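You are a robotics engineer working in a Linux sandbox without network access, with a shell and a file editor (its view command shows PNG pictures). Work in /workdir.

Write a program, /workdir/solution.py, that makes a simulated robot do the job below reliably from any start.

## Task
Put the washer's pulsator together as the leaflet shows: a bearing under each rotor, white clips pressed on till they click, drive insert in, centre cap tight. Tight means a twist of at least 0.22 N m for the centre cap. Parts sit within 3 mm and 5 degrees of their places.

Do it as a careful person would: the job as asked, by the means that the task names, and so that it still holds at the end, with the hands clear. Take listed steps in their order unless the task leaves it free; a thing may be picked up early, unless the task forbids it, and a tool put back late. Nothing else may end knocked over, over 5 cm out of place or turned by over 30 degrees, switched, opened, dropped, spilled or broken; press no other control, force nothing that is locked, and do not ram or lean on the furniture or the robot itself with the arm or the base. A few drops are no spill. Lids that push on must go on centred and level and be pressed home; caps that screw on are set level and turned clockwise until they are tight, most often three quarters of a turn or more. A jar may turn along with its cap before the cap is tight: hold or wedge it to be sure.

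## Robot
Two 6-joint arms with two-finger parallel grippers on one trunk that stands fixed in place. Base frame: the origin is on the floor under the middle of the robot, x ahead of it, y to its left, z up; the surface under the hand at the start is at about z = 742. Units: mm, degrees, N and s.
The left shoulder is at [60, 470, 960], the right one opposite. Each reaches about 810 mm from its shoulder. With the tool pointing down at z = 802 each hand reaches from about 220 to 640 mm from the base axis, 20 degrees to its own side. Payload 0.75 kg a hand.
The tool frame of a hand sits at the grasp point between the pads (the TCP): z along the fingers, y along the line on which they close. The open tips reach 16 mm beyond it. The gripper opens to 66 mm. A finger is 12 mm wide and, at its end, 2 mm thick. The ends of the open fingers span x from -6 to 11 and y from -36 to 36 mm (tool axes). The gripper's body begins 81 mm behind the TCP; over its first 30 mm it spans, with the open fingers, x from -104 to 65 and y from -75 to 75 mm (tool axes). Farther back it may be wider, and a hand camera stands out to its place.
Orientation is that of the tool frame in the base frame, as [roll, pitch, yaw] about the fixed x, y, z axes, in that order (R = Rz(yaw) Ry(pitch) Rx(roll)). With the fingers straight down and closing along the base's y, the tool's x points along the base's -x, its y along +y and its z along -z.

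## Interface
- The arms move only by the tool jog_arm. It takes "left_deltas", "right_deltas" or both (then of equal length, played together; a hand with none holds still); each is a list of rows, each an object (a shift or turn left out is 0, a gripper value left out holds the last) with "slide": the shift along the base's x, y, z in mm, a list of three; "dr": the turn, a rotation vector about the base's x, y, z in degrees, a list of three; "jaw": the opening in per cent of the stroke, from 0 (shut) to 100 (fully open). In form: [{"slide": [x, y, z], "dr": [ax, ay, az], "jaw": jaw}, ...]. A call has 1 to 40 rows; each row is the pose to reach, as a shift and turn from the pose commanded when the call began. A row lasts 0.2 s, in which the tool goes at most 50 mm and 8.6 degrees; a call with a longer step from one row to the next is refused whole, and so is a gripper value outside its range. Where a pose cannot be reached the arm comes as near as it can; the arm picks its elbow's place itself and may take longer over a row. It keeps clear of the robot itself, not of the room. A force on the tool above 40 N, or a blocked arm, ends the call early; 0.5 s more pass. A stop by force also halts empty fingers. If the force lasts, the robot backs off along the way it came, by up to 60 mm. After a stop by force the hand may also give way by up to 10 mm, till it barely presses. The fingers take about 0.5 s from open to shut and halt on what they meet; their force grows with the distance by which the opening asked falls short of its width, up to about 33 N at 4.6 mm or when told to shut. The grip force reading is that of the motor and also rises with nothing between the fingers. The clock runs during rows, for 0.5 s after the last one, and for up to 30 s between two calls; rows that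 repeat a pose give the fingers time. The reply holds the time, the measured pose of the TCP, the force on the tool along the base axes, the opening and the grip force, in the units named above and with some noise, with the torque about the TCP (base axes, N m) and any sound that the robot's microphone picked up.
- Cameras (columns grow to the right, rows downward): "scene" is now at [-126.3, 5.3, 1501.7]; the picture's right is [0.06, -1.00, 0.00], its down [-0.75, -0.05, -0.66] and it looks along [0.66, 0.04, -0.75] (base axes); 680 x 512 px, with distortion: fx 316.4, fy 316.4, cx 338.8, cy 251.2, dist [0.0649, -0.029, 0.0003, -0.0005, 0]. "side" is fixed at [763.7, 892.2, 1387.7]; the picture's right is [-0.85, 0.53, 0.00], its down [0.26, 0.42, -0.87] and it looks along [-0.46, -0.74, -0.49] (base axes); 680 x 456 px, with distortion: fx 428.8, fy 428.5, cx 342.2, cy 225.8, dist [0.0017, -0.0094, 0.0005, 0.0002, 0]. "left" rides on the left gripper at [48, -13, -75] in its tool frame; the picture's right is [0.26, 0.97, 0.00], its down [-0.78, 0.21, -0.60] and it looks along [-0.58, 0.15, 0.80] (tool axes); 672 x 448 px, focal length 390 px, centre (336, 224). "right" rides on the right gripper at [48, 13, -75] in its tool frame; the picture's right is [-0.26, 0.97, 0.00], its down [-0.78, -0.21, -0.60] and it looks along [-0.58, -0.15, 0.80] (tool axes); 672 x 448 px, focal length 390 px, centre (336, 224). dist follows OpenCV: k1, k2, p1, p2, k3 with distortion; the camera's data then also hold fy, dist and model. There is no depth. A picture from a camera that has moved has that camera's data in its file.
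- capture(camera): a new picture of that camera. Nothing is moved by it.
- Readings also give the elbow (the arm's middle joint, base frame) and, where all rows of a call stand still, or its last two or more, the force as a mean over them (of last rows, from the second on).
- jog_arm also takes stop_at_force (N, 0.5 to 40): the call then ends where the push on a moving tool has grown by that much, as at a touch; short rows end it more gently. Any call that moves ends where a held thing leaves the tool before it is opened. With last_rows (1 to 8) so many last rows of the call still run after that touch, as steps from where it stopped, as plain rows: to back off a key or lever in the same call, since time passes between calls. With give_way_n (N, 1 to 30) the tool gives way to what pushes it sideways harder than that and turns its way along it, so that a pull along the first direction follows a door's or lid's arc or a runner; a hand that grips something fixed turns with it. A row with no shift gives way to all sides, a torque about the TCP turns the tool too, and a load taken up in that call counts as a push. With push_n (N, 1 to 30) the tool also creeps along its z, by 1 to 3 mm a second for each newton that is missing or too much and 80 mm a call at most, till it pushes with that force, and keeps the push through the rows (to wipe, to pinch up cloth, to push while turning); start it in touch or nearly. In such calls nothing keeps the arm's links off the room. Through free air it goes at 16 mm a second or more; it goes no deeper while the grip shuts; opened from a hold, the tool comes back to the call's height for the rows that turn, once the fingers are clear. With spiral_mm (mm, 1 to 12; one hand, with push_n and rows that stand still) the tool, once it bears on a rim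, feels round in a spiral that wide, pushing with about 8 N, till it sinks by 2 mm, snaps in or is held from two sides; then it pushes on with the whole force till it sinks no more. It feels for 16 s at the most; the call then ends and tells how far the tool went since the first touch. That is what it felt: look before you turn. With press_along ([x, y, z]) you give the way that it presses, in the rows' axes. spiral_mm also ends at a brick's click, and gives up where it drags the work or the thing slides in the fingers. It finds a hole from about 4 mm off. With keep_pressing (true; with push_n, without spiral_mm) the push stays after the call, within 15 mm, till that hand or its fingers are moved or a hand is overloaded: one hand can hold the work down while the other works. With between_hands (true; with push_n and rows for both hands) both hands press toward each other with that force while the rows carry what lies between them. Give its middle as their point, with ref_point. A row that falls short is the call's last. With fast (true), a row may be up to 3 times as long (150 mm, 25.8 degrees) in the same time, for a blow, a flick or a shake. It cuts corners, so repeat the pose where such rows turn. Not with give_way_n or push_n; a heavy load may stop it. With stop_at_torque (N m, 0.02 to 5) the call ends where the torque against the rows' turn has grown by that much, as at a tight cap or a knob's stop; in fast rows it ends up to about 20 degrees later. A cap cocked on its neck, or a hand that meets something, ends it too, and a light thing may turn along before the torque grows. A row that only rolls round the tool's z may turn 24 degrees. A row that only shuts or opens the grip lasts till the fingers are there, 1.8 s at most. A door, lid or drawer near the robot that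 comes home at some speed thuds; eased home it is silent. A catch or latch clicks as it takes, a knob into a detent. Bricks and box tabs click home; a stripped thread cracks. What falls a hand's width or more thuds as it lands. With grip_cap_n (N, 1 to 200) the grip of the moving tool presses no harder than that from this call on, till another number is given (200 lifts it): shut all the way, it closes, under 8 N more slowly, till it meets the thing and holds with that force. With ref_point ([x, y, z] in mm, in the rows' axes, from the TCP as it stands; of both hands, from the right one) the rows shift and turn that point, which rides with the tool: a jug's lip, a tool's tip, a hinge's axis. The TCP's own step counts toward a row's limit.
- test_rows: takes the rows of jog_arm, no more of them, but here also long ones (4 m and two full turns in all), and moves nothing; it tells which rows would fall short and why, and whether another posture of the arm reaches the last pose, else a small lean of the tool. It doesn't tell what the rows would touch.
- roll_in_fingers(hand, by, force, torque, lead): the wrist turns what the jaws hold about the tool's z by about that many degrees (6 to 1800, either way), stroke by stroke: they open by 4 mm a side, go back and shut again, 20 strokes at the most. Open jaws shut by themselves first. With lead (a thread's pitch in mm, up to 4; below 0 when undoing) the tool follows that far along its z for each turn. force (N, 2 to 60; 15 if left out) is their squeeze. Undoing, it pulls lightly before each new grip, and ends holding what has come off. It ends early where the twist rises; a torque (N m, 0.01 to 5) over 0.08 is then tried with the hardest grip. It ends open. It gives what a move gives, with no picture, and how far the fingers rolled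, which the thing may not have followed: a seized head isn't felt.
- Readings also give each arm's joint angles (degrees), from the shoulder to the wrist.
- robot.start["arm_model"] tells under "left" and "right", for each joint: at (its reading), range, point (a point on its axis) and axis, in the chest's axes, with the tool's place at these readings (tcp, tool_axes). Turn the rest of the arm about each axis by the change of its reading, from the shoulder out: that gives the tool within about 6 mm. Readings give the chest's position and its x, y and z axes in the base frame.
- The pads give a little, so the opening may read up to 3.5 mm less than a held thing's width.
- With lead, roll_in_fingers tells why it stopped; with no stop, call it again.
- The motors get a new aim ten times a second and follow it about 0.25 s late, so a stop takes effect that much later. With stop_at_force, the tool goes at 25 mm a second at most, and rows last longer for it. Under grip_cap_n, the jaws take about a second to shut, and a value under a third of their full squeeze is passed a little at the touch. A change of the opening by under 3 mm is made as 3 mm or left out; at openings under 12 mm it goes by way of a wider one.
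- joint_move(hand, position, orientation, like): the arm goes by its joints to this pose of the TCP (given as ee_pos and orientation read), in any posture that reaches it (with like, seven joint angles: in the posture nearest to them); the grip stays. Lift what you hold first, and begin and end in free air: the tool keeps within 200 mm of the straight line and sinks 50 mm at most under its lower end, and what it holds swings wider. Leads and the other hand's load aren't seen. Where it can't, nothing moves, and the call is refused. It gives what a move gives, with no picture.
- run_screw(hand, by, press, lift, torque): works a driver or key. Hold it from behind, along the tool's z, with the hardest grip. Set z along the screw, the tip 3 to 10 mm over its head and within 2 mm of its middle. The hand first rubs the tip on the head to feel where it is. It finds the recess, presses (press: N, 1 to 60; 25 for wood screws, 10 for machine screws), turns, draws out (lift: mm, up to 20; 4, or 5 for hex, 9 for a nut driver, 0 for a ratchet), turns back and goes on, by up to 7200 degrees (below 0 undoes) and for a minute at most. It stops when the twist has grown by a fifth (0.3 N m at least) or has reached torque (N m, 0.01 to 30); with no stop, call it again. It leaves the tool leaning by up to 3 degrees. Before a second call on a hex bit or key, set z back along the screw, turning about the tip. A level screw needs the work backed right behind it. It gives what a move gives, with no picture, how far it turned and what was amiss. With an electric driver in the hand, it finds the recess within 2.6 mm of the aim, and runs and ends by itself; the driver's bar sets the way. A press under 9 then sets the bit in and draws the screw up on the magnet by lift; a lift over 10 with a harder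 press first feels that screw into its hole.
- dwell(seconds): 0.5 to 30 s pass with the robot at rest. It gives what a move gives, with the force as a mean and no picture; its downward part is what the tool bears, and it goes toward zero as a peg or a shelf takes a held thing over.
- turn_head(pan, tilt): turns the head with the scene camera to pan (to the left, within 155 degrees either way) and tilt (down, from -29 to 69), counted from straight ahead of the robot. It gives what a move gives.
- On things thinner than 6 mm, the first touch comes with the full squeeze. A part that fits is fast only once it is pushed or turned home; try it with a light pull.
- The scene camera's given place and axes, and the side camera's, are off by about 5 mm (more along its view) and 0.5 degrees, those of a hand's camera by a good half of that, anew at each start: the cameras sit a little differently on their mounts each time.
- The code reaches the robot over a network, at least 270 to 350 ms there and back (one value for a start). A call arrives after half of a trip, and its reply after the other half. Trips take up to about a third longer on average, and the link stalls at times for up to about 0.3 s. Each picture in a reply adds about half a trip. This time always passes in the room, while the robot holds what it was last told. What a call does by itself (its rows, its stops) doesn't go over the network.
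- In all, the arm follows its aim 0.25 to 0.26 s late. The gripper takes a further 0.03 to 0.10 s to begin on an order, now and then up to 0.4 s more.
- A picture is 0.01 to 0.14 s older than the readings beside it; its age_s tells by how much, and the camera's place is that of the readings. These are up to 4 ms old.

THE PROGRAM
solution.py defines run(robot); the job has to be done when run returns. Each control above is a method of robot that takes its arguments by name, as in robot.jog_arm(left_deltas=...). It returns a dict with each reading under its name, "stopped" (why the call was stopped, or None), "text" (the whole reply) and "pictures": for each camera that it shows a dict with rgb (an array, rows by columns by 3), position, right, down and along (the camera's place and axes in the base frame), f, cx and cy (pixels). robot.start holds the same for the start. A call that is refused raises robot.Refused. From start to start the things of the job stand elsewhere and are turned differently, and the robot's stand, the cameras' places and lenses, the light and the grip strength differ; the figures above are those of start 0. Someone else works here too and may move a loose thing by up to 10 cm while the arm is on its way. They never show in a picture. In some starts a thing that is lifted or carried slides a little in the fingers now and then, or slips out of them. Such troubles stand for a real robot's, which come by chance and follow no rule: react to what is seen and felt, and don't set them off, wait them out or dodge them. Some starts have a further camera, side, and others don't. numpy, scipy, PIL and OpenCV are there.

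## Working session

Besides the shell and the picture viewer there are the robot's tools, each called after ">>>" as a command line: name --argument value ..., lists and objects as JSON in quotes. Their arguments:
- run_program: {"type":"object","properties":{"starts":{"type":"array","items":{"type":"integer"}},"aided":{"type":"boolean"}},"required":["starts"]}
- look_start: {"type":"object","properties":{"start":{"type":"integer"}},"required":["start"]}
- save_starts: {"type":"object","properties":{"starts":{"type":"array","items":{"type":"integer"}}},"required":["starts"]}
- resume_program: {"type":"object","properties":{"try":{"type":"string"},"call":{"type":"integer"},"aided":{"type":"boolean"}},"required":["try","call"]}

Start 0 reads:
t: 0.0
left_ee_pos: [340.7, 95.7, 980.2]
left_orientation: [179.3, -0.5, 180.0]
left_force: [-1.3, 0.2, -0.5]
left_torque: [0.02, 0.0, 0.0]
left_finger_gap: 66.0
left_gripper_force: 0.0
left_joint angles: [53.1, 23.1, 0.0, 73.1, 0.0, 84.7, 53.1]
left_elbow: [164.0, 332.0, 1211.9]
right_ee_pos: [402.8, -284.8, 1027.0]
right_orientation: [-179.6, -0.7, -180.0]
right_force: [0.4, 0.3, 0.2]
right_torque: [0.03, 0.0, 0.0]
right_finger_gap: 66.0
right_gripper_force: 0.0
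right_joint angles: [28.4, 6.6, 0.0, 88.1, 0.0, 86.1, 28.3]
right_elbow: [142.0, -425.9, 1251.1]
chest position: [-0.1, -0.1, 959.9]
chest axes: [[1.0, 0.0, 0.0], [0.0, 1.0, 0.0], [0.0, 0.0, 1.0]]
head pan, tilt: [3.7, 48.4]
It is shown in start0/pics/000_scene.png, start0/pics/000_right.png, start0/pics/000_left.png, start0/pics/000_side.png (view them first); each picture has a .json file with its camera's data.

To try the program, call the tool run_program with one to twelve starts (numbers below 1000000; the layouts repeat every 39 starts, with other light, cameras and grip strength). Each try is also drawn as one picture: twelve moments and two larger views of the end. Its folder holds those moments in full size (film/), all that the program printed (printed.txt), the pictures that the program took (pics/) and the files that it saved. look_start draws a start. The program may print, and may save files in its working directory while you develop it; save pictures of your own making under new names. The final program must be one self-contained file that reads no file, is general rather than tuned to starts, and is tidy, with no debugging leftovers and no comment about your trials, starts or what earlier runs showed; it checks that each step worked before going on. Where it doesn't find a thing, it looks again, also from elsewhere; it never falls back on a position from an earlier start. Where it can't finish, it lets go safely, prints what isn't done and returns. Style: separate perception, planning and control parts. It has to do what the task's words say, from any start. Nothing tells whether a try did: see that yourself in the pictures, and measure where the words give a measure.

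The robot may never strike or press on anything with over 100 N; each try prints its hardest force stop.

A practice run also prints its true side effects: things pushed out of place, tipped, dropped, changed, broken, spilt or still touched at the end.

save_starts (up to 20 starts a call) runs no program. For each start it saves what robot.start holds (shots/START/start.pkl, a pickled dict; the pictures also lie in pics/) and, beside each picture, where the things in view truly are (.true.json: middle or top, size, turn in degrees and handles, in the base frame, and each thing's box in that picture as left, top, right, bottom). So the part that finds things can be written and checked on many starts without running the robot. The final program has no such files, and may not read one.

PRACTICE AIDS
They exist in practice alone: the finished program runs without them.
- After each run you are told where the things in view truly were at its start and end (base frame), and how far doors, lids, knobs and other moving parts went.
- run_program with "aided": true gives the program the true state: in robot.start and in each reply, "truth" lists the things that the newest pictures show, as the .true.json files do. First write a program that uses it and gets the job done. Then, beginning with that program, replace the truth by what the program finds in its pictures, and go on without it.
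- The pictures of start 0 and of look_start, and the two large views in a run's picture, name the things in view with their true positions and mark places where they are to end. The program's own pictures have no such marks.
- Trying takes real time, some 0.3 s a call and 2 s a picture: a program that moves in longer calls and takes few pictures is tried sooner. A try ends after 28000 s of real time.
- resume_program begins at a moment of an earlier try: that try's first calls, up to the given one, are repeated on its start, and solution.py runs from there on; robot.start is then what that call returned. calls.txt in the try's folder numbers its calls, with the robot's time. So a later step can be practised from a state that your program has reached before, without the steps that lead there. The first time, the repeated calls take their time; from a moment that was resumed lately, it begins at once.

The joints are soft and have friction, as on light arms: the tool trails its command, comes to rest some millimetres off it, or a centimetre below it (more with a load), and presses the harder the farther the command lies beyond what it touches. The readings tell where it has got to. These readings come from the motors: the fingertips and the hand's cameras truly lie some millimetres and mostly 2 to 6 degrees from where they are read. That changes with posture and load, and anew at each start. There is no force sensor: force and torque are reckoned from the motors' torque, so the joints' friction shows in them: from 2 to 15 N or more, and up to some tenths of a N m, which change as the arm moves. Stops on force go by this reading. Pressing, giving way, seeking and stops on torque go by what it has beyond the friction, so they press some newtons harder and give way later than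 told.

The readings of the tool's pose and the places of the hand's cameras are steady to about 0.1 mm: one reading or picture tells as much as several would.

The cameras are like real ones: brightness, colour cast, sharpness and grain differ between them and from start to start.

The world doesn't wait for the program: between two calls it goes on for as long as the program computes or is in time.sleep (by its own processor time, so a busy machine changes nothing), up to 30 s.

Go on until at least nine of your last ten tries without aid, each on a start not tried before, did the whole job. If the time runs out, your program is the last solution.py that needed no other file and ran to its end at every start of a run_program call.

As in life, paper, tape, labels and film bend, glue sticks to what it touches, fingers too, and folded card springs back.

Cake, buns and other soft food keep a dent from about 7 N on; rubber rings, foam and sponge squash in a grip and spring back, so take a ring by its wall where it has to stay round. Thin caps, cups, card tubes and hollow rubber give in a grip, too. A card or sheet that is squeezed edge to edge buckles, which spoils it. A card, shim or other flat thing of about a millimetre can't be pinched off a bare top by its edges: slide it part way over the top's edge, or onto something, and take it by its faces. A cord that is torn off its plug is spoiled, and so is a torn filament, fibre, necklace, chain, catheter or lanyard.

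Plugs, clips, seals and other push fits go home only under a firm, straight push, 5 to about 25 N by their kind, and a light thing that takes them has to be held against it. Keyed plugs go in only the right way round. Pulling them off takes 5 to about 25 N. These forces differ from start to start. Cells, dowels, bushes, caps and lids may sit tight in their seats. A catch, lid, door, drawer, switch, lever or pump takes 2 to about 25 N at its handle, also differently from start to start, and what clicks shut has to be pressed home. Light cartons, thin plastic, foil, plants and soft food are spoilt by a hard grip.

```bash
cd /workdir; ls -laR . | head -60; for f in start0/pics/*.json; do echo $f; cat $f; echo; done; nproc; python3 -V
```

```text
.:
total 16
drwxr-xr-x  4 agent agent 4096 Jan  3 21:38 .
drwxr-xr-x 22 root  root  4096 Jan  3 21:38 ..
drwxr-xr-x  2 agent agent 4096 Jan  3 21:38 pics
drwxr-xr-x  3 agent agent 4096 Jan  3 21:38 start0

./pics:
total 8
drwxr-xr-x 2 agent agent 4096 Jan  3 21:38 .
drwxr-xr-x 4 agent agent 4096 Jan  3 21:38 ..

./start0:
total 12
drwxr-xr-x 3 agent agent 4096 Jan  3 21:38 .
drwxr-xr-x 4 agent agent 4096 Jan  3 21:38 ..
drwxr-xr-x 2 agent agent 4096 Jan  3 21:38 pics

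./start0/pics:
total 1776
drwxr-xr-x 2 agent agent   4096 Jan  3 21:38 .
drwxr-xr-x 3 agent agent   4096 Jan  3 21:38 ..
-rw-r--r-- 1 agent agent    192 Jan  1  1970 000_left.json
-rw-r--r-- 1 agent agent 413039 Jan  1  1970 000_left.png
-rw-r--r-- 1 agent agent    198 Jan  1  1970 000_right.json
-rw-r--r-- 1 agent agent 434189 Jan  1  1970 000_right.png
-rw-r--r-- 1 agent agent    272 Jan  1  1970 000_scene.json
-rw-r--r-- 1 agent agent 455835 Jan  1  1970 000_scene.png
-rw-r--r-- 1 agent agent    272 Jan  1  1970 000_side.json
-rw-r--r-- 1 agent agent 480937 Jan  1  1970 000_side.png
start0/pics/000_left.json
{"position": [292.6, 81.6, 1055.3], "right": [-0.2555, 0.9667, 0.016], "down": [0.7817, 0.1968, 0.5917], "along": [0.5689, 0.1637, -0.806], "f": 389.5, "cx": 336.0, "cy": 224.0, "age_s": 0.05}
start0/pics/000_right.json
{"position": [355.7, -271.0, 1101.9], "right": [0.2561, 0.9666, -0.008], "down": [0.7833, -0.2027, 0.5877], "along": [0.5664, -0.1568, -0.8091], "f": 389.5, "cx": 336.0, "cy": 224.0, "age_s": 0.029}
start0/pics/000_scene.json
{"position": [-126.3, 5.3, 1501.7], "right": [0.0648, -0.9979, 0.0], "down": [-0.7463, -0.0485, -0.6638], "along": [0.6624, 0.043, -0.7479], "f": 316.4, "cx": 338.8, "cy": 251.2, "fy": 316.4, "dist": [0.0649, -0.029, 0.0003, -0.0005, 0], "model": "radial", "age_s": 0.049}
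start0/pics/000_side.json
{"position": [763.7, 892.2, 1387.7], "right": [-0.8504, 0.5262, 0.0], "down": [0.2605, 0.421, -0.8689], "along": [-0.4572, -0.7389, -0.495], "f": 428.8, "cx": 342.2, "cy": 225.8, "fy": 428.5, "dist": [0.0017, -0.0094, 0.0005, 0.0002, 0], "model": "radial", "age_s": 0.055}
2
Python 3.13.15
```

View /workdir/start0/pics/000_scene.png

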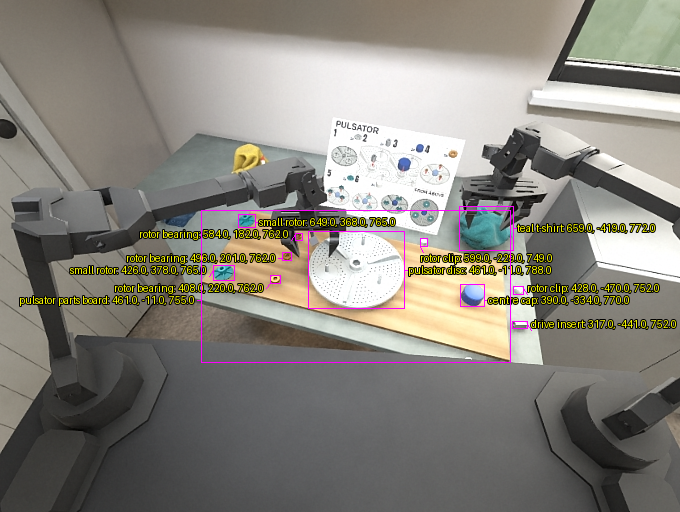

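View /workdir/start0/pics/000_right.png

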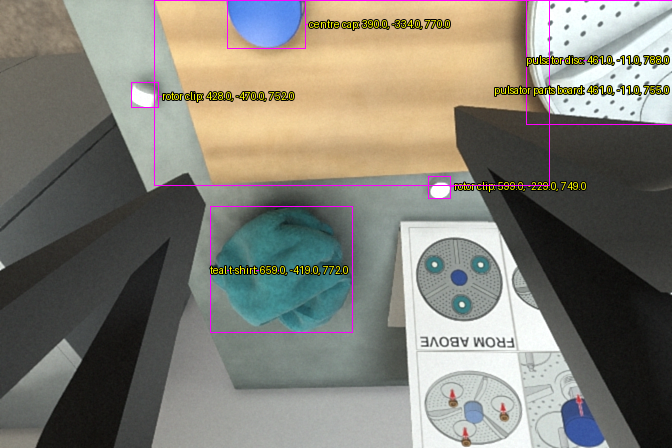

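View /workdir/start0/pics/000_left.png

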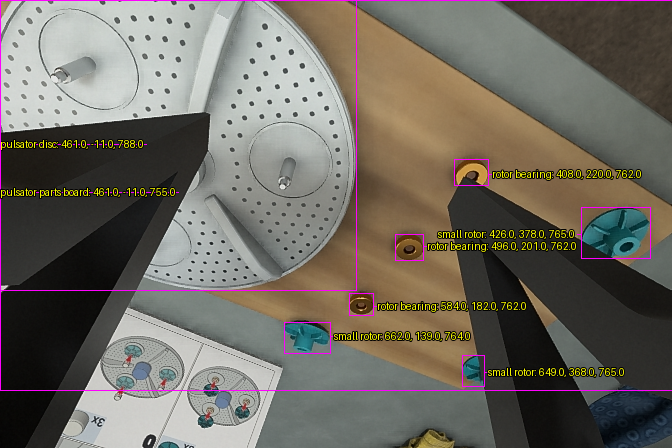

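View /workdir/start0/pics/000_side.png

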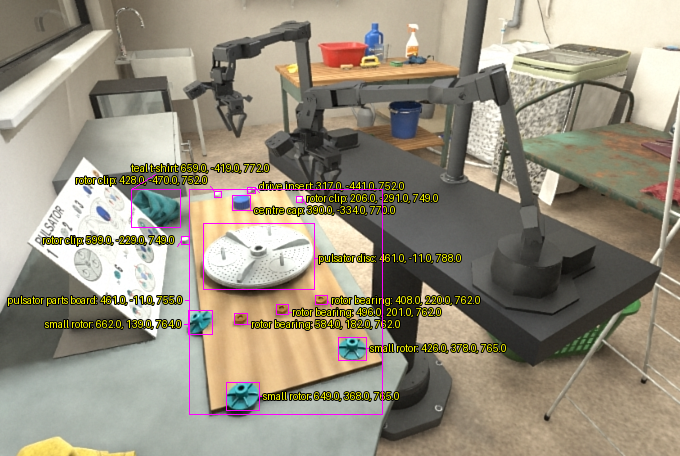

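>>> save_starts --starts '[0,1,2,3,4,5,6,7,8,9,10,11,12,13,14,15,16,17,18,19]'

```text
shots/0: start.pkl, pics/000_scene.true.json, pics/000_right.true.json, pics/000_left.true.json, pics/000_side.true.json
shots/1: start.pkl, pics/000_scene.true.json, pics/000_right.true.json, pics/000_left.true.json, pics/000_side.true.json
shots/2: start.pkl, pics/000_scene.true.json, pics/000_right.true.json, pics/000_left.true.json, pics/000_side.true.json
shots/3: start.pkl, pics/000_scene.true.json, pics/000_right.true.json, pics/000_left.true.json, pics/000_side.true.json
shots/4: start.pkl, pics/000_scene.true.json, pics/000_right.true.json, pics/000_left.true.json, pics/000_side.true.json
shots/5: start.pkl, pics/000_scene.true.json, pics/000_right.true.json, pics/000_left.true.json, pics/000_side.true.json
shots/6: start.pkl, pics/000_scene.true.json, pics/000_right.true.json, pics/000_left.true.json, pics/000_side.true.json
shots/7: start.pkl, pics/000_scene.true.json, pics/000_right.true.json, pics/000_left.true.json, pics/000_side.true.json
shots/8: start.pkl, pics/000_scene.true.json, pics/000_right.true.json, pics/000_left.true.json, pics/000_side.true.json
shots/9: start.pkl, pics/000_scene.true.json, pics/000_right.true.json, pics/000_left.true.json, pics/000_side.true.json
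shots/10: start.pkl, pics/000_scene.true.json, pics/000_right.true.json, pics/000_left.true.json, pics/000_side.true.json
shots/11: start.pkl, pics/000_scene.true.json, pics/000_right.true.json, pics/000_left.true.json, pics/000_side.true.json
shots/12: start.pkl, pics/000_scene.true.json, pics/000_right.true.json, pics/000_left.true.json, pics/000_side.true.json
shots/13: start.pkl, pics/000_scene.true.json, pics/000_right.true.json, pics/000_left.true.json, pics/000_side.true.json
shots/14: start.pkl, pics/000_scene.true.json, pics/000_right.true.json, pics/000_left.true.json, pics/000_side.true.json
shots/15: start.pkl, pics/000_scene.true.json, pics/000_right.true.json, pics/000_left.true.json, pics/000_side.true.json
shots/16: start.pkl, pics/000_scene.true.json, pics/000_right.true.json, pics/000_left.true.json, pics/000_side.true.json
shots/17: start.pkl, pics/000_scene.true.json, pics/000_right.true.json, pics/000_left.true.json, pics/000_side.true.json
shots/18: start.pkl, pics/000_scene.true.json, pics/000_right.true.json, pics/000_left.true.json, pics/000_side.true.json
shots/19: start.pkl, pics/000_scene.true.json, pics/000_right.true.json, pics/000_left.true.json, pics/000_side.true.json
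```

>>> look_start --start 1

```text
t: 0.0
left_ee_pos: [339.5, 245.3, 1060.1]
left_orientation: [179.7, -0.5, -180.0]
left_force: [-0.3, 0.2, -0.3]
left_torque: [-0.01, 0.0, 0.01]
left_finger_gap: 66.0
left_gripper_force: 0.1
left_joint angles: [38.8, 0.3, 0.0, 89.7, 0.1, 90.6, 38.7]
left_elbow: [107.1, 432.0, 1259.9]
right_ee_pos: [353.5, -11.1, 970.9]
right_orientation: [-179.2, -0.4, -179.9]
right_force: [-0.1, 0.2, 0.1]
right_torque: [-0.02, 0.04, -0.01]
right_finger_gap: 66.0
right_gripper_force: 0.1
right_joint angles: [57.4, 43.5, 0.0, 39.9, -0.1, 97.5, 57.3]
right_elbow: [194.0, -259.0, 1136.0]
chest position: [-0.1, -0.1, 960.1]
chest axes: [[1.0, 0.0002, 0.0], [-0.0002, 1.0, 0.0], [0.0, 0.0, 1.0]]
head pan, tilt: [27.5, 48.7]
pictures: runs/002_start1/pics/000_scene.png, runs/002_start1/pics/000_right.png, runs/002_start1/pics/000_left.png, runs/002_start1/pics/000_side.png
```

```bash
cd /workdir; ls -R shots/0 runs; for c in scene side left right; do cat shots/0/pics/000_$c.true.json; echo; done; python3 -c "
import pickle
d=pickle.load(open('shots/0/start.pkl','rb'))
for k,v in d.items():
    if k!='pictures': print(k,':',v)
for k,v in d['pictures'].items(): print(k,{a:(b if a!='rgb' else b.shape) for a,b in v.items()})
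"; pip list 2>/dev/null
```

```text
runs:
002_start1

runs/002_start1:
pics

runs/002_start1/pics:
000_left.json
000_left.png
000_right.json
000_right.png
000_scene.json
000_scene.png
000_side.json
000_side.png

shots/0:
pics
start.pkl

shots/0/pics:
000_left.json
000_left.png
000_left.true.json
000_right.json
000_right.png
000_right.true.json
000_scene.json
000_scene.png
000_scene.true.json
000_side.json
000_side.png
000_side.true.json
{"time_s": 0.0, "things": [{"name": "rotor bearing", "centre": [408.0, 220.0, 762.0], "size": [26.0, 26.0, 8.0], "yaw": -102.0, "tilt": 0, "foot_top_z": [758.0, 766.0], "box": [270, 275, 280, 283]}, {"name": "small rotor", "centre": [426.0, 378.0, 765.0], "size": [56.0, 56.0, 22.0], "yaw": -156.0, "tilt": 0, "foot_top_z": [754.0, 776.0], "box": [213, 265, 234, 280]}, {"name": "rotor bearing", "centre": [496.0, 201.0, 762.0], "size": [26.0, 26.0, 8.0], "yaw": -102.0, "tilt": 0, "foot_top_z": [758.0, 766.0], "box": [282, 252, 291, 260]}, {"name": "small rotor", "centre": [662.0, 139.0, 764.0], "size": [56.0, 56.0, 22.0], "yaw": 144.0, "tilt": 24, "foot_top_z": [739.0, 789.0]}, {"name": "rotor bearing", "centre": [584.0, 182.0, 762.0], "size": [26.0, 26.0, 8.0], "yaw": -102.0, "tilt": 0, "foot_top_z": [758.0, 766.0], "box": [295, 233, 302, 240]}, {"name": "small rotor", "centre": [649.0, 368.0, 765.0], "size": [56.0, 56.0, 22.0], "yaw": -30.0, "tilt": 0, "foot_top_z": [754.0, 776.0], "box": [238, 214, 255, 227]}, {"name": "drive insert", "centre": [317.0, -441.0, 752.0], "size": [19.0, 22.0, 28.0], "yaw": -175.0, "tilt": 90, "foot_top_z": [742.0, 761.0], "box": [512, 321, 527, 328]}, {"name": "rotor clip", "centre": [599.0, -229.0, 749.0], "size": [20.0, 20.0, 13.0], "yaw": 53.0, "tilt": 0, "foot_top_z": [742.0, 755.0], "box": [420, 238, 427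, 246]}, {"name": "rotor clip", "centre": [206.0, -291.0, 749.0], "size": [20.0, 20.0, 13.0], "yaw": -27.0, "tilt": 180, "foot_top_z": [742.0, 755.0]}, {"name": "rotor clip", "centre": [428.0, -470.0, 752.0], "size": [20.0, 20.0, 13.0], "yaw": -134.0, "tilt": 90, "foot_top_z": [740.0, 764.0], "box": [513, 286, 523, 294]}, {"name": "centre cap", "centre": [390.0, -334.0, 770.0], "size": [54.0, 54.0, 31.0], "yaw": -68.0, "tilt": 0, "foot_top_z": [754.0, 785.0], "box": [460, 284, 484, 306]}, {"name": "pulsator disc", "centre": [461.0, -11.0, 788.0], "size": [280.0, 280.0, 60.0], "yaw": -102.0, "tilt": 0, "foot_top_z": [757.0, 818.0], "box": [308, 231, 404, 308]}, {"name": "pulsator parts board", "centre": [461.0, -11.0, 755.0], "size": [840.0, 320.0, 26.0], "yaw": -102.0, "tilt": 0, "foot_top_z": [742.0, 768.0], "box": [201, 210, 510, 362]}, {"name": "teal t-shirt", "centre": [659.0, -419.0, 772.0], "corners": [[568.0, -407.0, 776.0], [665.0, -522.0, 746.0], [766.0, -408.0, 746.0], [658.0, -342.0, 790.0]], "top_z": 839.0, "own_corners": [[716.0, -415.0, 744.0], [691.0, -474.0, 744.0], [647.0, -519.0, 744.0], [618.0, -394.0, 743.0]], "lies_open": 0.21, "neck": [653.0, -473.0, 770.0], "box": [459, 206, 513, 250]}]}
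{"time_s": 0.0, "things": [{"name": "rotor bearing", "centre": [408.0, 220.0, 762.0], "size": [26.0, 26.0, 8.0], "yaw": -102.0, "tilt": 0, "foot_top_z": [758.0, 766.0], "box": [315, 295, 327, 304]}, {"name": "small rotor", "centre": [426.0, 378.0, 765.0], "size": [56.0, 56.0, 22.0], "yaw": -156.0, "tilt": 0, "foot_top_z": [754.0, 776.0], "box": [338, 337, 366, 360]}, {"name": "rotor bearing", "centre": [496.0, 201.0, 762.0], "size": [26.0, 26.0, 8.0], "yaw": -102.0, "tilt": 0, "foot_top_z": [758.0, 766.0], "box": [276, 304, 288, 314]}, {"name": "small rotor", "centre": [662.0, 139.0, 764.0], "size": [56.0, 56.0, 22.0], "yaw": 144.0, "tilt": 24, "foot_top_z": [739.0, 789.0], "box": [188, 310, 212, 334]}, {"name": "rotor bearing", "centre": [584.0, 182.0, 762.0], "size": [26.0, 26.0, 8.0], "yaw": -102.0, "tilt": 0, "foot_top_z": [758.0, 766.0], "box": [234, 313, 247, 324]}, {"name": "small rotor", "centre": [649.0, 368.0, 765.0], "size": [56.0, 56.0, 22.0], "yaw": -30.0, "tilt": 0, "foot_top_z": [754.0, 776.0], "box": [226, 382, 259, 410]}, {"name": "drive insert", "centre": [317.0, -441.0, 752.0], "size": [19.0, 22.0, 28.0], "yaw": -175.0, "tilt": 90, "foot_top_z": [742.0, 761.0], "box": [247, 187, 255, 193]}, {"name": "rotor clip", "centre": [599.0, -229.0, 749.0], "size": [20.0, 20.0, 13.0], "yaw": 53.0, "tilt": 0, "foot_top_z": [742.0, 755.0], "box": [181, 236, 189, 244]}, {"name": "rotor clip", "centre": [206.0, -291.0, 749.0], "size": [20.0, 20.0, 13.0], "yaw": -27.0, "tilt": 180, "foot_top_z": [742.0, 755.0], "box": [296, 196, 302, 202]}, {"name": "rotor clip", "centre": [428.0, -470.0, 752.0], "size": [20.0, 20.0, 13.0], "yaw": -134.0, "tilt": 90, "foot_top_z": [740.0, 764.0], "box": [214, 191, 221, 197]}, {"name": "centre cap", "centre": [390.0, -334.0, 770.0], "size":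 [54.0, 54.0, 31.0], "yaw": -68.0, "tilt": 0, "foot_top_z": [754.0, 785.0], "box": [232, 195, 250, 210]}, {"name": "pulsator disc", "centre": [461.0, -11.0, 788.0], "size": [280.0, 280.0, 60.0], "yaw": -102.0, "tilt": 0, "foot_top_z": [757.0, 818.0], "box": [203, 223, 314, 289]}, {"name": "pulsator parts board", "centre": [461.0, -11.0, 755.0], "size": [840.0, 320.0, 26.0], "yaw": -102.0, "tilt": 0, "foot_top_z": [742.0, 768.0], "box": [189, 189, 382, 414]}, {"name": "teal t-shirt", "centre": [659.0, -419.0, 772.0], "corners": [[568.0, -407.0, 776.0], [665.0, -522.0, 746.0], [766.0, -408.0, 746.0], [658.0, -342.0, 790.0]], "top_z": 839.0, "own_corners": [[716.0, -415.0, 744.0], [691.0, -474.0, 744.0], [647.0, -519.0, 744.0], [618.0, -394.0, 743.0]], "lies_open": 0.21, "neck": [653.0, -473.0, 770.0], "box": [131, 189, 180, 227]}]}
{"time_s": 0.0, "things": [{"name": "rotor bearing", "centre": [408.0, 220.0, 762.0], "size": [26.0, 26.0, 8.0], "yaw": -102.0, "tilt": 0, "foot_top_z": [758.0, 766.0], "box": [454, 159, 488, 185]}, {"name": "small rotor", "centre": [426.0, 378.0, 765.0], "size": [56.0, 56.0, 22.0], "yaw": -156.0, "tilt": 0, "foot_top_z": [754.0, 776.0], "box": [581, 207, 650, 258]}, {"name": "rotor bearing", "centre": [496.0, 201.0, 762.0], "size": [26.0, 26.0, 8.0], "yaw": -102.0, "tilt": 0, "foot_top_z": [758.0, 766.0], "box": [395, 234, 423, 260]}, {"name": "small rotor", "centre": [662.0, 139.0, 764.0], "size": [56.0, 56.0, 22.0], "yaw": 144.0, "tilt": 24, "foot_top_z": [739.0, 789.0], "box": [284, 322, 330, 353]}, {"name": "rotor bearing", "centre": [584.0, 182.0, 762.0], "size": [26.0, 26.0, 8.0], "yaw": -102.0, "tilt": 0, "foot_top_z": [758.0, 766.0], "box": [349, 293, 373, 315]}, {"name": "small rotor", "centre": [649.0, 368.0, 765.0], "size": [56.0, 56.0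, 22.0], "yaw": -30.0, "tilt": 0, "foot_top_z": [754.0, 776.0], "box": [462, 355, 484, 386]}, {"name": "drive insert", "centre": [317.0, -441.0, 752.0], "size": [19.0, 22.0, 28.0], "yaw": -175.0, "tilt": 90, "foot_top_z": [742.0, 761.0]}, {"name": "rotor clip", "centre": [599.0, -229.0, 749.0], "size": [20.0, 20.0, 13.0], "yaw": 53.0, "tilt": 0, "foot_top_z": [742.0, 755.0]}, {"name": "rotor clip", "centre": [206.0, -291.0, 749.0], "size": [20.0, 20.0, 13.0], "yaw": -27.0, "tilt": 180, "foot_top_z": [742.0, 755.0]}, {"name": "rotor clip", "centre": [428.0, -470.0, 752.0], "size": [20.0, 20.0, 13.0], "yaw": -134.0, "tilt": 90, "foot_top_z": [740.0, 764.0]}, {"name": "centre cap", "centre": [390.0, -334.0, 770.0], "size": [54.0, 54.0, 31.0], "yaw": -68.0, "tilt": 0, "foot_top_z": [754.0, 785.0]}, {"name": "pulsator disc", "centre": [461.0, -11.0, 788.0], "size": [280.0, 280.0, 60.0], "yaw": -102.0, "tilt": 0, "foot_top_z": [757.0, 818.0], "box": [0, 0, 356, 290]}, {"name": "pulsator parts board", "centre": [461.0, -11.0, 755.0], "size": [840.0, 320.0, 26.0], "yaw": -102.0, "tilt": 0, "foot_top_z": [742.0, 768.0], "box": [0, 0, 672, 390]}, {"name": "teal t-shirt", "centre": [659.0, -419.0, 772.0], "corners": [[568.0, -407.0, 776.0], [665.0, -522.0, 746.0], [766.0, -408.0, 746.0], [658.0, -342.0, 790.0]], "top_z": 839.0, "own_corners": [[716.0, -415.0, 744.0], [691.0, -474.0, 744.0], [647.0, -519.0, 744.0], [618.0, -394.0, 743.0]], "lies_open": 0.21, "neck": [653.0, -473.0, 770.0]}]}
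{"time_s": 0.0, "things": [{"name": "rotor bearing", "centre": [408.0, 220.0, 762.0], "size": [26.0, 26.0, 8.0], "yaw": -102.0, "tilt": 0, "foot_top_z": [758.0, 766.0]}, {"name": "small rotor", "centre": [426.0, 378.0, 765.0], "size": [56.0, 56.0, 22.0], "yaw": -156.0, "tilt": 0, "foot_top_z": [754.0, 776.0]}, {"name": "rotor bearing", "centre": [496.0, 201.0, 762.0], "size": [26.0, 26.0, 8.0], "yaw": -102.0, "tilt": 0, "foot_top_z": [758.0, 766.0]}, {"name": "small rotor", "centre": [662.0, 139.0, 764.0], "size": [56.0, 56.0, 22.0], "yaw": 144.0, "tilt": 24, "foot_top_z": [739.0, 789.0]}, {"name": "rotor bearing", "centre": [584.0, 182.0, 762.0], "size": [26.0, 26.0, 8.0], "yaw": -102.0, "tilt": 0, "foot_top_z": [758.0, 766.0]}, {"name": "small rotor", "centre": [649.0, 368.0, 765.0], "size": [56.0, 56.0, 22.0], "yaw": -30.0, "tilt": 0, "foot_top_z": [754.0, 776.0]}, {"name": "drive insert", "centre": [317.0, -441.0, 752.0], "size": [19.0, 22.0, 28.0], "yaw": -175.0, "tilt": 90, "foot_top_z": [742.0, 761.0]}, {"name": "rotor clip", "centre": [599.0, -229.0, 749.0], "size": [20.0, 20.0, 13.0], "yaw": 53.0, "tilt": 0, "foot_top_z": [742.0, 755.0], "box": [428, 176, 450, 198]}, {"name": "rotor clip", "centre": [206.0, -291.0, 749.0], "size": [20.0, 20.0, 13.0], "yaw": -27.0, "tilt": 180, "foot_top_z": [742.0, 755.0]}, {"name": "rotor clip", "centre": [428.0, -470.0, 752.0], "size": [20.0, 20.0, 13.0], "yaw": -134.0, "tilt": 90, "foot_top_z": [740.0, 764.0], "box": [131, 82, 158, 107]}, {"name": "centre cap", "centre": [390.0, -334.0, 770.0], "size": [54.0, 54.0, 31.0], "yaw": -68.0, "tilt": 0, "foot_top_z": [754.0, 785.0], "box": [227, 0, 305, 48]}, {"name": "pulsator disc", "centre": [461.0, -11.0, 788.0], "size": [280.0, 280.0, 60.0], "yaw": -102.0, "tilt": 0, "foot_top_z":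 [757.0, 818.0], "box": [526, 0, 672, 124]}, {"name": "pulsator parts board", "centre": [461.0, -11.0, 755.0], "size": [840.0, 320.0, 26.0], "yaw": -102.0, "tilt": 0, "foot_top_z": [742.0, 768.0], "box": [154, 0, 549, 185]}, {"name": "teal t-shirt", "centre": [659.0, -419.0, 772.0], "corners": [[568.0, -407.0, 776.0], [665.0, -522.0, 746.0], [766.0, -408.0, 746.0], [658.0, -342.0, 790.0]], "top_z": 839.0, "own_corners": [[716.0, -415.0, 744.0], [691.0, -474.0, 744.0], [647.0, -519.0, 744.0], [618.0, -394.0, 743.0]], "lies_open": 0.21, "neck": [653.0, -473.0, 770.0], "box": [210, 206, 352, 332]}]}
stopped : None
text : t: 0.0
left_ee_pos: [340.7, 95.7, 980.2]
left_orientation: [179.3, -0.5, 180.0]
left_force: [-1.3, 0.2, -0.5]
left_torque: [0.02, 0.0, 0.0]
left_finger_gap: 66.0
left_gripper_force: 0.0
left_joint angles: [53.1, 23.1, 0.0, 73.1, 0.0, 84.7, 53.1]
left_elbow: [164.0, 332.0, 1211.9]
right_ee_pos: [402.8, -284.8, 1027.0]
right_orientation: [-179.6, -0.7, -180.0]
right_force: [0.4, 0.3, 0.2]
right_torque: [0.03, 0.0, 0.0]
right_finger_gap: 66.0
right_gripper_force: 0.0
right_joint angles: [28.4, 6.6, 0.0, 88.1, 0.0, 86.1, 28.3]
right_elbow: [142.0, -425.9, 1251.1]
chest position: [-0.1, -0.1, 959.9]
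chest axes: [[1.0, 0.0, 0.0], [0.0, 1.0, 0.0], [0.0, 0.0, 1.0]]
head pan, tilt: [3.7, 48.4]
t : 0.0
left_ee_pos : [340.7, 95.7, 980.2]
left_orientation : [179.3, -0.5, 180.0]
left_force : [-1.3, 0.2, -0.5]
left_torque : [0.02, 0.0, 0.0]
left_finger_gap : 66.0
left_gripper_force : 0.0
left_joint angles : [53.1, 23.1, 0.0, 73.1, 0.0, 84.7, 53.1]
left_elbow : [164.0, 332.0, 1211.9]
right_ee_pos : [402.8, -284.8, 1027.0]
right_orientation : [-179.6, -0.7, -180.0]
right_force : [0.4, 0.3, 0.2]
right_torque : [0.03, 0.0, 0.0]
right_finger_gap : 66.0
right_gripper_force : 0.0
right_joint angles : [28.4, 6.6, 0.0, 88.1, 0.0, 86.1, 28.3]
right_elbow : [142.0, -425.9, 1251.1]
chest position : [-0.1, -0.1, 959.9]
chest axes : [[1.0, 0.0, 0.0], [0.0, 1.0, 0.0], [0.0, 0.0, 1.0]]
head pan, tilt : [3.7, 48.4]
arm_model : {'left': {'at': [53.12, 23.15, 0.0, 73.09, 0.02, 84.65, 53.05], 'range': [[-175.0, 175.0], [-104.0, 70.0], [0.0, 0.0], [2.0, 178.0], [-175.0, 175.0], [-105.0, 126.0], [-175.0, 175.0]], 'point': [[60.0, 470.0, -48.0], [60.0, 470.0, 0.0], [60.0, 470.0, 0.0], [163.6, 331.9, 252.4], [283.0, 172.9, 230.7], [342.6, 93.3, 219.8], [341.6, 94.6, 115.1]], 'axis': [[0.0, 0.0, -1.0], [0.7999, 0.6002, 0.0], [0.0, 0.0, 0.0], [0.7999, 0.6002, 0.0], [-0.5966, 0.7951, 0.1087], [0.7998, 0.6002, -0.0003], [0.0096, -0.0123, 0.9999]], 'slides': [False, False, False, False, False, False, False], 'tcp': [340.8, 95.8, 20.1], 'tool_axes': [[-1.0, 0.0002, 0.0088], [0.0003, 0.9999, 0.0123], [-0.0088, 0.0123, -0.9999]]}, 'right': {'at': [28.39, 6.57, 0.0, 88.14, 0.0, 86.11, 28.33], 'range': [[-175.0, 175.0], [-104.0, 70.0], [0.0, 0.0], [2.0, 178.0], [-175.0, 175.0], [-105.0, 126.0], [-175.0, 175.0]], 'point': [[60.0, -470.0, -48.1], [60.0, -470.0, 0.0], [60.0, -470.0, 0.0], [142.3, -425.5, 291.2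], [317.6, -330.8, 274.8], [405.3, -283.4, 266.6], [404.0, -284.1, 161.8]], 'axis': [[0.0, 0.0, 1.0], [-0.4755, 0.8797, 0.0], [0.0, 0.0, 0.0], [-0.4755, 0.8797, 0.0], [0.8768, 0.4739, -0.0822], [-0.4755, 0.8797, 0.0], [-0.0126, -0.0068, -0.9999]], 'slides': [False, False, False, False, False, False, False], 'tcp': [402.8, -284.7, 66.8], 'tool_axes': [[-0.9999, -0.0002, 0.0118], [-0.0003, 1.0, -0.0068], [-0.0118, -0.0068, -0.9999]]}}
scene {'position': array([-126.3,    5.3, 1501.7]), 'right': array([ 0.0648, -0.9979,  0.    ]), 'down': array([-0.7463, -0.0485, -0.6638]), 'along': array([ 0.6624,  0.043 , -0.7479]), 'f': 316.4, 'cx': 338.8, 'cy': 251.2, 'fy': 316.4, 'dist': array([ 0.0649, -0.029 ,  0.0003, -0.0005,  0.    ]), 'model': 'radial', 'age_s': 0.049, 'rgb': (512, 680, 3)}
right {'position': array([ 355.7, -271. , 1101.9]), 'right': array([ 0.2561,  0.9666, -0.008 ]), 'down': array([ 0.7833, -0.2027,  0.5877]), 'along': array([ 0.5664, -0.1568, -0.8091]), 'f': 389.5, 'cx': 336.0, 'cy': 224.0, 'age_s': 0.029, 'rgb': (448, 672, 3)}
left {'position': array([ 292.6,   81.6, 1055.3]), 'right': array([-0.2555,  0.9667,  0.016 ]), 'down': array([0.7817, 0.1968, 0.5917]), 'along': array([ 0.5689,  0.1637, -0.806 ]), 'f': 389.5, 'cx': 336.0, 'cy': 224.0, 'age_s': 0.05, 'rgb': (448, 672, 3)}
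side {'position': array([ 763.7,  892.2, 1387.7]), 'right': array([-0.8504,  0.5262,  0.    ]), 'down': array([ 0.2605,  0.421 , -0.8689]), 'along': array([-0.4572, -0.7389, -0.495 ]), 'f': 428.8, 'cx': 342.2, 'cy': 225.8, 'fy': 428.5, 'dist': array([ 0.0017, -0.0094,  0.0005,  0.0002,  0.    ]), 'model': 'radial', 'age_s': 0.055, 'rgb': (456, 680, 3)}
```

>>> save_starts --starts '[20,21,22,23,24,25,26,27,28,29,30,31,32,33,34,35,36,37,38]'

```text
shots/20: start.pkl, pics/000_scene.true.json, pics/000_right.true.json, pics/000_left.true.json, pics/000_side.true.json
shots/21: start.pkl, pics/000_scene.true.json, pics/000_right.true.json, pics/000_left.true.json, pics/000_side.true.json
shots/22: start.pkl, pics/000_scene.true.json, pics/000_right.true.json, pics/000_left.true.json, pics/000_side.true.json
shots/23: start.pkl, pics/000_scene.true.json, pics/000_right.true.json, pics/000_left.true.json, pics/000_side.true.json
shots/24: start.pkl, pics/000_scene.true.json, pics/000_right.true.json, pics/000_left.true.json, pics/000_side.true.json
shots/25: start.pkl, pics/000_scene.true.json, pics/000_right.true.json, pics/000_left.true.json, pics/000_side.true.json
shots/26: start.pkl, pics/000_scene.true.json, pics/000_right.true.json, pics/000_left.true.json, pics/000_side.true.json
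shots/27: start.pkl, pics/000_scene.true.json, pics/000_right.true.json, pics/000_left.true.json, pics/000_side.true.json
shots/28: start.pkl, pics/000_scene.true.json, pics/000_right.true.json, pics/000_left.true.json, pics/000_side.true.json
shots/29: start.pkl, pics/000_scene.true.json, pics/000_right.true.json, pics/000_left.true.json, pics/000_side.true.json
shots/30: start.pkl, pics/000_scene.true.json, pics/000_right.true.json, pics/000_left.true.json, pics/000_side.true.json
shots/31: start.pkl, pics/000_scene.true.json, pics/000_right.true.json, pics/000_left.true.json, pics/000_side.true.json
shots/32: start.pkl, pics/000_scene.true.json, pics/000_right.true.json, pics/000_left.true.json, pics/000_side.true.json
shots/33: start.pkl, pics/000_scene.true.json, pics/000_right.true.json, pics/000_left.true.json, pics/000_side.true.json
shots/34: start.pkl, pics/000_scene.true.json, pics/000_right.true.json, pics/000_left.true.json, pics/000_side.true.json
shots/35: start.pkl, pics/000_scene.true.json, pics/000_right.true.json, pics/000_left.true.json, pics/000_side.true.json
shots/36: start.pkl, pics/000_scene.true.json, pics/000_right.true.json, pics/000_left.true.json, pics/000_side.true.json
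shots/37: start.pkl, pics/000_scene.true.json, pics/000_right.true.json, pics/000_left.true.json, pics/000_side.true.json
shots/38: start.pkl, pics/000_scene.true.json, pics/000_right.true.json, pics/000_left.true.json, pics/000_side.true.json
```

View /workdir/runs/002_start1/pics/000_scene.png

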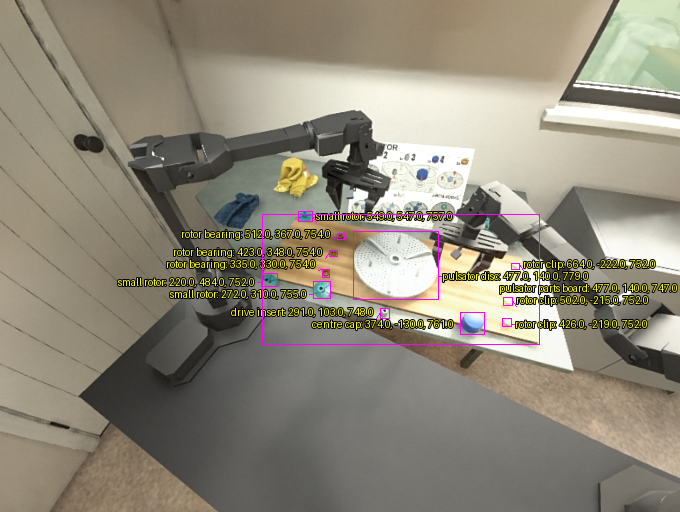

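View /workdir/runs/002_start1/pics/000_side.png

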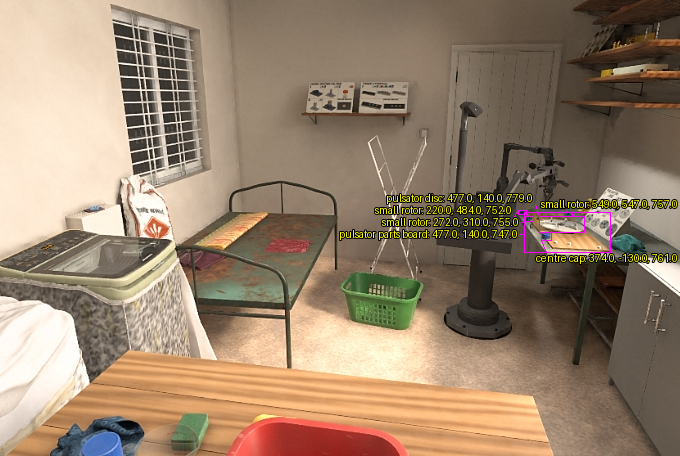

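```bash
cd /workdir; mkdir -p dev; cat > dev/tab.py <<'E'
import json,pickle,numpy as np
for s in range(39):
    th={}
    for c in ['scene','side','left','right']:
        for t in json.load(open(f'shots/{s}/pics/000_{c}.true.json'))['things']:
            th[(t['name'],tuple(t['centre']))]=t
    T=list(th.values())
    b=[t for t in T if 'board' in t['name']][0]
    print(s,'board',[int(v) for v in b['centre']],int(b['yaw']),int(b['foot_top_z'][0]),[int(v) for v in b['size']],end=' | ')
    for n,k in [('rotor bearing','B'),('small rotor','R'),('rotor clip','C'),('drive insert','I'),('centre cap','K')]:
        print(k,' '.join(f"({t['centre'][0]:.0f},{t['centre'][1]:.0f},{t['centre'][2]-b['foot_top_z'][0]:.0f}"+(f",t{t['tilt']}" if t['tilt'] else '')+")" for t in T if t['name']==n and (k!='B' or t is [u for u in T if u['name']==n][1])),end=' ')
    print()
E
python3 dev/tab.py
```

```text
0 board [461, -11, 755] -102 742 [840, 320, 26] | B (496,201,20) R (426,378,23) (662,139,22,t24) (649,368,23) C (599,-229,7) (206,-291,7,t180) (428,-470,10,t90) I (317,-441,10,t90) K (390,-334,28) 
1 board [477, 140, 747] -78 734 [840, 320, 26] | B (423,348,20) R (272,310,21,t25) (220,484,18,t15) (549,547,23) C (664,-222,18) (502,-215,18) (426,-219,18) I (291,103,14) K (374,-130,27) 
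2 board [475, -53, 743] -94 730 [840, 320, 26] | B (479,162,20) R (326,344,19,t18) (322,226,20,t20) (626,347,23) C (456,-236,18) (653,-185,6) (268,-222,6,t180) I (318,-436,26) K (282,-298,23,t18) 
3 board [524, 5, 761] -91 748 [840, 320, 26] | B (520,220,20) R (397,425,23) (568,311,23) (587,414,23) C (365,-296,19) (324,-354,7,t180) (711,151,7) I (600,-308,26) K (564,-380,28) 
4 board [494, 2, 755] -102 742 [840, 320, 26] | B (528,214,20) R (683,390,23) (552,327,23) (635,297,23) C (366,-229,19) (400,-175,19) (548,-272,19) I (264,-210,14) K (459,-205,28) 
5 board [445, 212, 750] -81 737 [840, 320, 26] | B (402,423,20) R (271,493,23) (275,598,23) (390,559,23) C (256,283,7) (316,-111,7) (392,-155,19) I (581,-56,26) K (497,-118,28) 
6 board [397, 175, 745] -77 732 [840, 320, 26] | B (339,382,20) R (205,424,23) (372,480,23) (378,610,20,t21) C (397,-275,9,t90) (445,-109,18) (330,-179,18) I (431,-181,26) K (583,12,27) 
7 board [492, 82, 749] -91 736 [840, 320, 26] | B (485,297,20) R (489,484,23) (311,411,17,t14) (575,447,23) C (586,-175,19) (330,-186,19) (536,-117,19) I (318,-95,14) K (431,-266,28) 
8 board [456, 326, 759] -56 746 [840, 320, 26] | B (326,498,20) R (252,659,23) C (329,169,7) (732,125,19) I (699,307,10,t90) K (721,209,28) 
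9 board [499, 6, 749] -100 736 [840, 320, 26] | B (526,220,20) R (505,378,23) (374,310,19,t17) (671,378,23) C (311,-273,19) (613,-209,19) (258,-350,7) I (347,-354,26) K (506,-290,28) 
10 board [469, 130, 745] -93 732 [840, 320, 26] | B (471,345,20) R (321,455,22,t24) (410,562,21,t22) (598,513,23) C (275,138,7) (301,-71,19) (299,-128,19) I (386,-126,26) K (390,-270,28) 
11 board [473, 66, 751] -86 738 [840, 320, 26] | B (448,280,20) R (385,386,23) (480,442,23) (590,385,23) C (556,-181,19) (564,-95,19) (310,-147,7) I (526,-297,26) K (610,-287,28) 
12 board [472, 28, 752] -83 739 [840, 320, 26] | B (437,241,20) R (419,456,20,t19) (524,325,23) (609,398,18,t16) C (298,-115,6,t180) (478,-254,18) (317,-283,6) I (573,-368,26) K (596,-205,27) 
13 board [442, -2, 746] -75 733 [840, 320, 26] | B (378,203,20) R (210,332,23) (301,401,21,t24) (302,301,23) C (523,-401,18) (479,-311,18) (334,-215,18) I (434,-410,26) K (634,-192,27) 
14 board [455, 28, 762] -79 749 [840, 320, 26] | B (404,238,20) R (257,334,23) (473,470,20,t20) (491,362,23) C (635,-337,18) (584,-203,18) (505,-335,18) I (292,-102,9,t90) K (397,-272,27) 
15 board [539, -20, 761] -95 748 [840, 320, 26] | B (549,195,20) R (382,228,18,t16) (509,374,23) (603,257,23) C (639,-225,19) (349,-238,12,t46) (522,-274,19) I (470,-230,26) K (374,-375,28) 
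16 board [465, 41, 748] -100 735 [840, 320, 26] | B (493,255,20) R (409,466,23) (439,330,23) (653,334,23) C (404,-191,19) (302,-307,19) (357,-115,19) I (461,-290,26) K (527,-263,28) 
17 board [492, -25, 747] -92 734 [840, 320, 26] | B (490,190,20) R (617,281,23) (318,231,17,t14) (534,250,23) C (317,-140,11,t46) (413,-333,18) (404,-435,18) I (338,-291,26) K (611,-341,27) 
18 board [500, 68, 746] -100 733 [840, 320, 26] | B (526,282,20) R (369,339,19,t18) (668,472,21,t24) (497,371,23) C (658,-138,7) (387,-111,19) (318,-101,19) I (413,-382,10,t90) K (533,-220,28) 
19 board [553, -75, 757] -93 744 [840, 320, 26] | B (556,140,20) R (469,305,23) (514,205,23) (691,239,23) C (687,-330,18) (381,-300,18) (438,-525,6,t180) I (608,-253,26) K (483,-377,27) 
20 board [457, -81, 751] -94 738 [840, 320, 26] | B (462,135,20) R (428,332,23) (298,257,18,t15) (293,161,18,t15) C (524,-293,18) (530,-352,18) (545,-442,18) I (484,-427,26) K (442,-290,27) 
21 board [486, 34, 757] -102 744 [840, 320, 26] | B (520,246,20) R (429,473,23) (673,283,23) (706,407,23) C (256,-105,7) (340,-207,19) (595,-207,19) I (529,-246,26) K (381,-340,28) 
22 board [490, 151, 750] -90 737 [840, 320, 26] | B (480,366,20) R (346,509,23) (466,563,23) (606,549,23) C (649,-126,19) (301,-236,7,t180) (306,-157,7) I (403,-243,26) K (410,-129,28) 
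23 board [519, 31, 748] -87 735 [840, 320, 26] | B (499,245,20) R (372,387,23) (466,401,23) (676,367,19,t19) C (495,-342,19) (681,-269,19) (578,-136,19) I (599,-216,26) K (359,-236,24,t20) 
24 board [509, 52, 744] -85 731 [840, 320, 26] | B (482,265,20) R (359,319,23) (507,349,23) (634,451,23) C (566,-218,18) (310,79,6) (458,-208,18) I (329,-118,14) K (497,-270,27) 
25 board [526, 144, 754] -83 741 [840, 320, 26] | B (489,356,20) R (659,516,18,t16) (470,435,23) (651,368,23) C (582,-182,18) (447,-49,18) (344,47,6) I (423,-145,26) K (684,-222,27) 
26 board [483, 146, 751] -93 738 [840, 320, 26] | B (486,361,20) R (500,443,23) (321,490,18,t15) (615,500,23) C (294,-142,7) (531,-275,19) (467,-234,19) I (291,99,14) K (546,-160,28) 
27 board [484, 37, 757] -82 744 [840, 320, 26] | B (445,248,20) R (525,374,23) (284,229,19,t19) (410,461,20,t20) C (592,-309,18) (379,-342,18) (448,-169,18) I (647,-163,26) K (536,-237,27) 
28 board [419, 142, 757] -76 744 [840, 320, 26] | B (357,348,20) R (469,565,23) (328,460,23) (532,381,21,t22) C (302,-109,7) (397,-279,19) (416,-62,19) I (378,-166,26) K (560,-126,28) 
29 board [433, 36, 758] -84 745 [840, 320, 26] | B (399,248,20) R (447,454,23) (249,436,23) (573,281,21,t24) C (497,-393,10,t90) (512,-151,18) (608,-193,18) I (587,-145,26) K (327,-366,27) 
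30 board [422, -13, 753] -96 740 [840, 320, 26] | B (433,202,20) R (516,391,23) (352,332,23) (626,350,21,t24) C (583,-211,7) (240,-384,19) (547,-293,19) I (361,-406,26) K (331,-198,28) 
31 board [501, 33, 743] -100 730 [840, 320, 26] | B (527,247,20) R (641,427,23) (372,359,18,t15) (707,264,22,t25) C (425,-128,19) (659,-153,7) (550,-373,19) I (391,-373,26) K (475,-208,28) 
32 board [451, -44, 759] -102 746 [840, 320, 26] | B (485,169,20) R (672,290,23) (518,358,23) (529,229,23) C (416,-345,18) (513,-340,18) (349,-355,18) I (373,-255,26) K (237,-249,26,t26) 
33 board [476, -47, 761] -102 748 [840, 320, 26] | B (511,165,20) R (354,212,20,t18) (456,393,22,t24) (549,294,23) C (417,-498,7,t180) (262,-208,7) (614,-359,7) I (351,-228,26) K (263,-400,28) 
34 board [486, 106, 760] -87 747 [840, 320, 26] | B (466,321,20) R (316,430,23) (614,307,23) (442,390,23) C (428,-169,19) (370,-192,19) (623,-163,19) I (358,-250,26) K (416,-295,28) 
35 board [523, 79, 752] -95 739 [840, 320, 26] | B (533,294,20) R (422,393,23) (636,497,21,t24) (455,476,23) C (442,-108,19) (422,-309,19) (315,-103,7,t180) I (404,-168,26) K (464,-203,28) 
36 board [497, 142, 761] -87 748 [840, 320, 26] | B (474,356,20) R (647,420,21,t24) (440,552,23) (311,352,19,t19) C (334,-41,6) (370,-137,18) (556,-31,18) I (628,-148,26) K (515,-247,27) 
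37 board [443, 8, 761] -98 748 [840, 320, 26] | B (463,223,20) R (587,425,19,t19) (666,310,18,t16) (453,420,23) C (331,-167,18) (283,-241,18) (503,-335,18) I (319,-266,26) K (423,-371,27) 
38 board [512, 79, 753] -87 740 [840, 320, 26] | B (492,293,20) R (651,373,23) (486,487,23) (606,473,23) C (453,-235,19) (398,-95,19) (550,-93,19) I (575,-171,26) K (603,-236,28) 
```

```bash
cd /workdir; cat > dev/mosaic.py <<'E'
import sys,cv2,numpy as np
def mosaic(files,out,cols=3,scale=1.0,labels=None):
    ims=[]
    for i,f in enumerate(files):
        im=cv2.imread(f) if isinstance(f,str) else f.copy()
        if scale!=1: im=cv2.resize(im,None,fx=scale,fy=scale,interpolation=cv2.INTER_CUBIC if scale>1 else cv2.INTER_AREA)
        lab=labels[i] if labels else (f[-28:] if isinstance(f,str) else '')
        cv2.putText(im,lab,(3,14),0,0.45,(0,0,0),3);cv2.putText(im,lab,(3,14),0,0.45,(0,255,255),1)
        ims.append(im)
    h=max(i.shape[0] for i in ims);w=max(i.shape[1] for i in ims)
    rows=(len(ims)+cols-1)//cols
    M=np.zeros((rows*h,cols*w,3),np.uint8)
    for k,i in enumerate(ims): M[(k//cols)*h:(k//cols)*h+i.shape[0],(k%cols)*w:(k%cols)*w+i.shape[1]]=i
    cv2.imwrite(out,M)
if __name__=='__main__':
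    mosaic(sys.argv[4:],sys.argv[1],int(sys.argv[2]),float(sys.argv[3]))
E
mkdir -p tmp; python3 dev/mosaic.py tmp/m.png 3 1 shots/{2,5,8,15,19,33}/pics/000_scene.png;  python3 dev/mosaic.py tmp/m2.png 3 1 shots/{2,3,4,5,6,7,9,10,11}/pics/000_right.png
```

```text
(no output)
```

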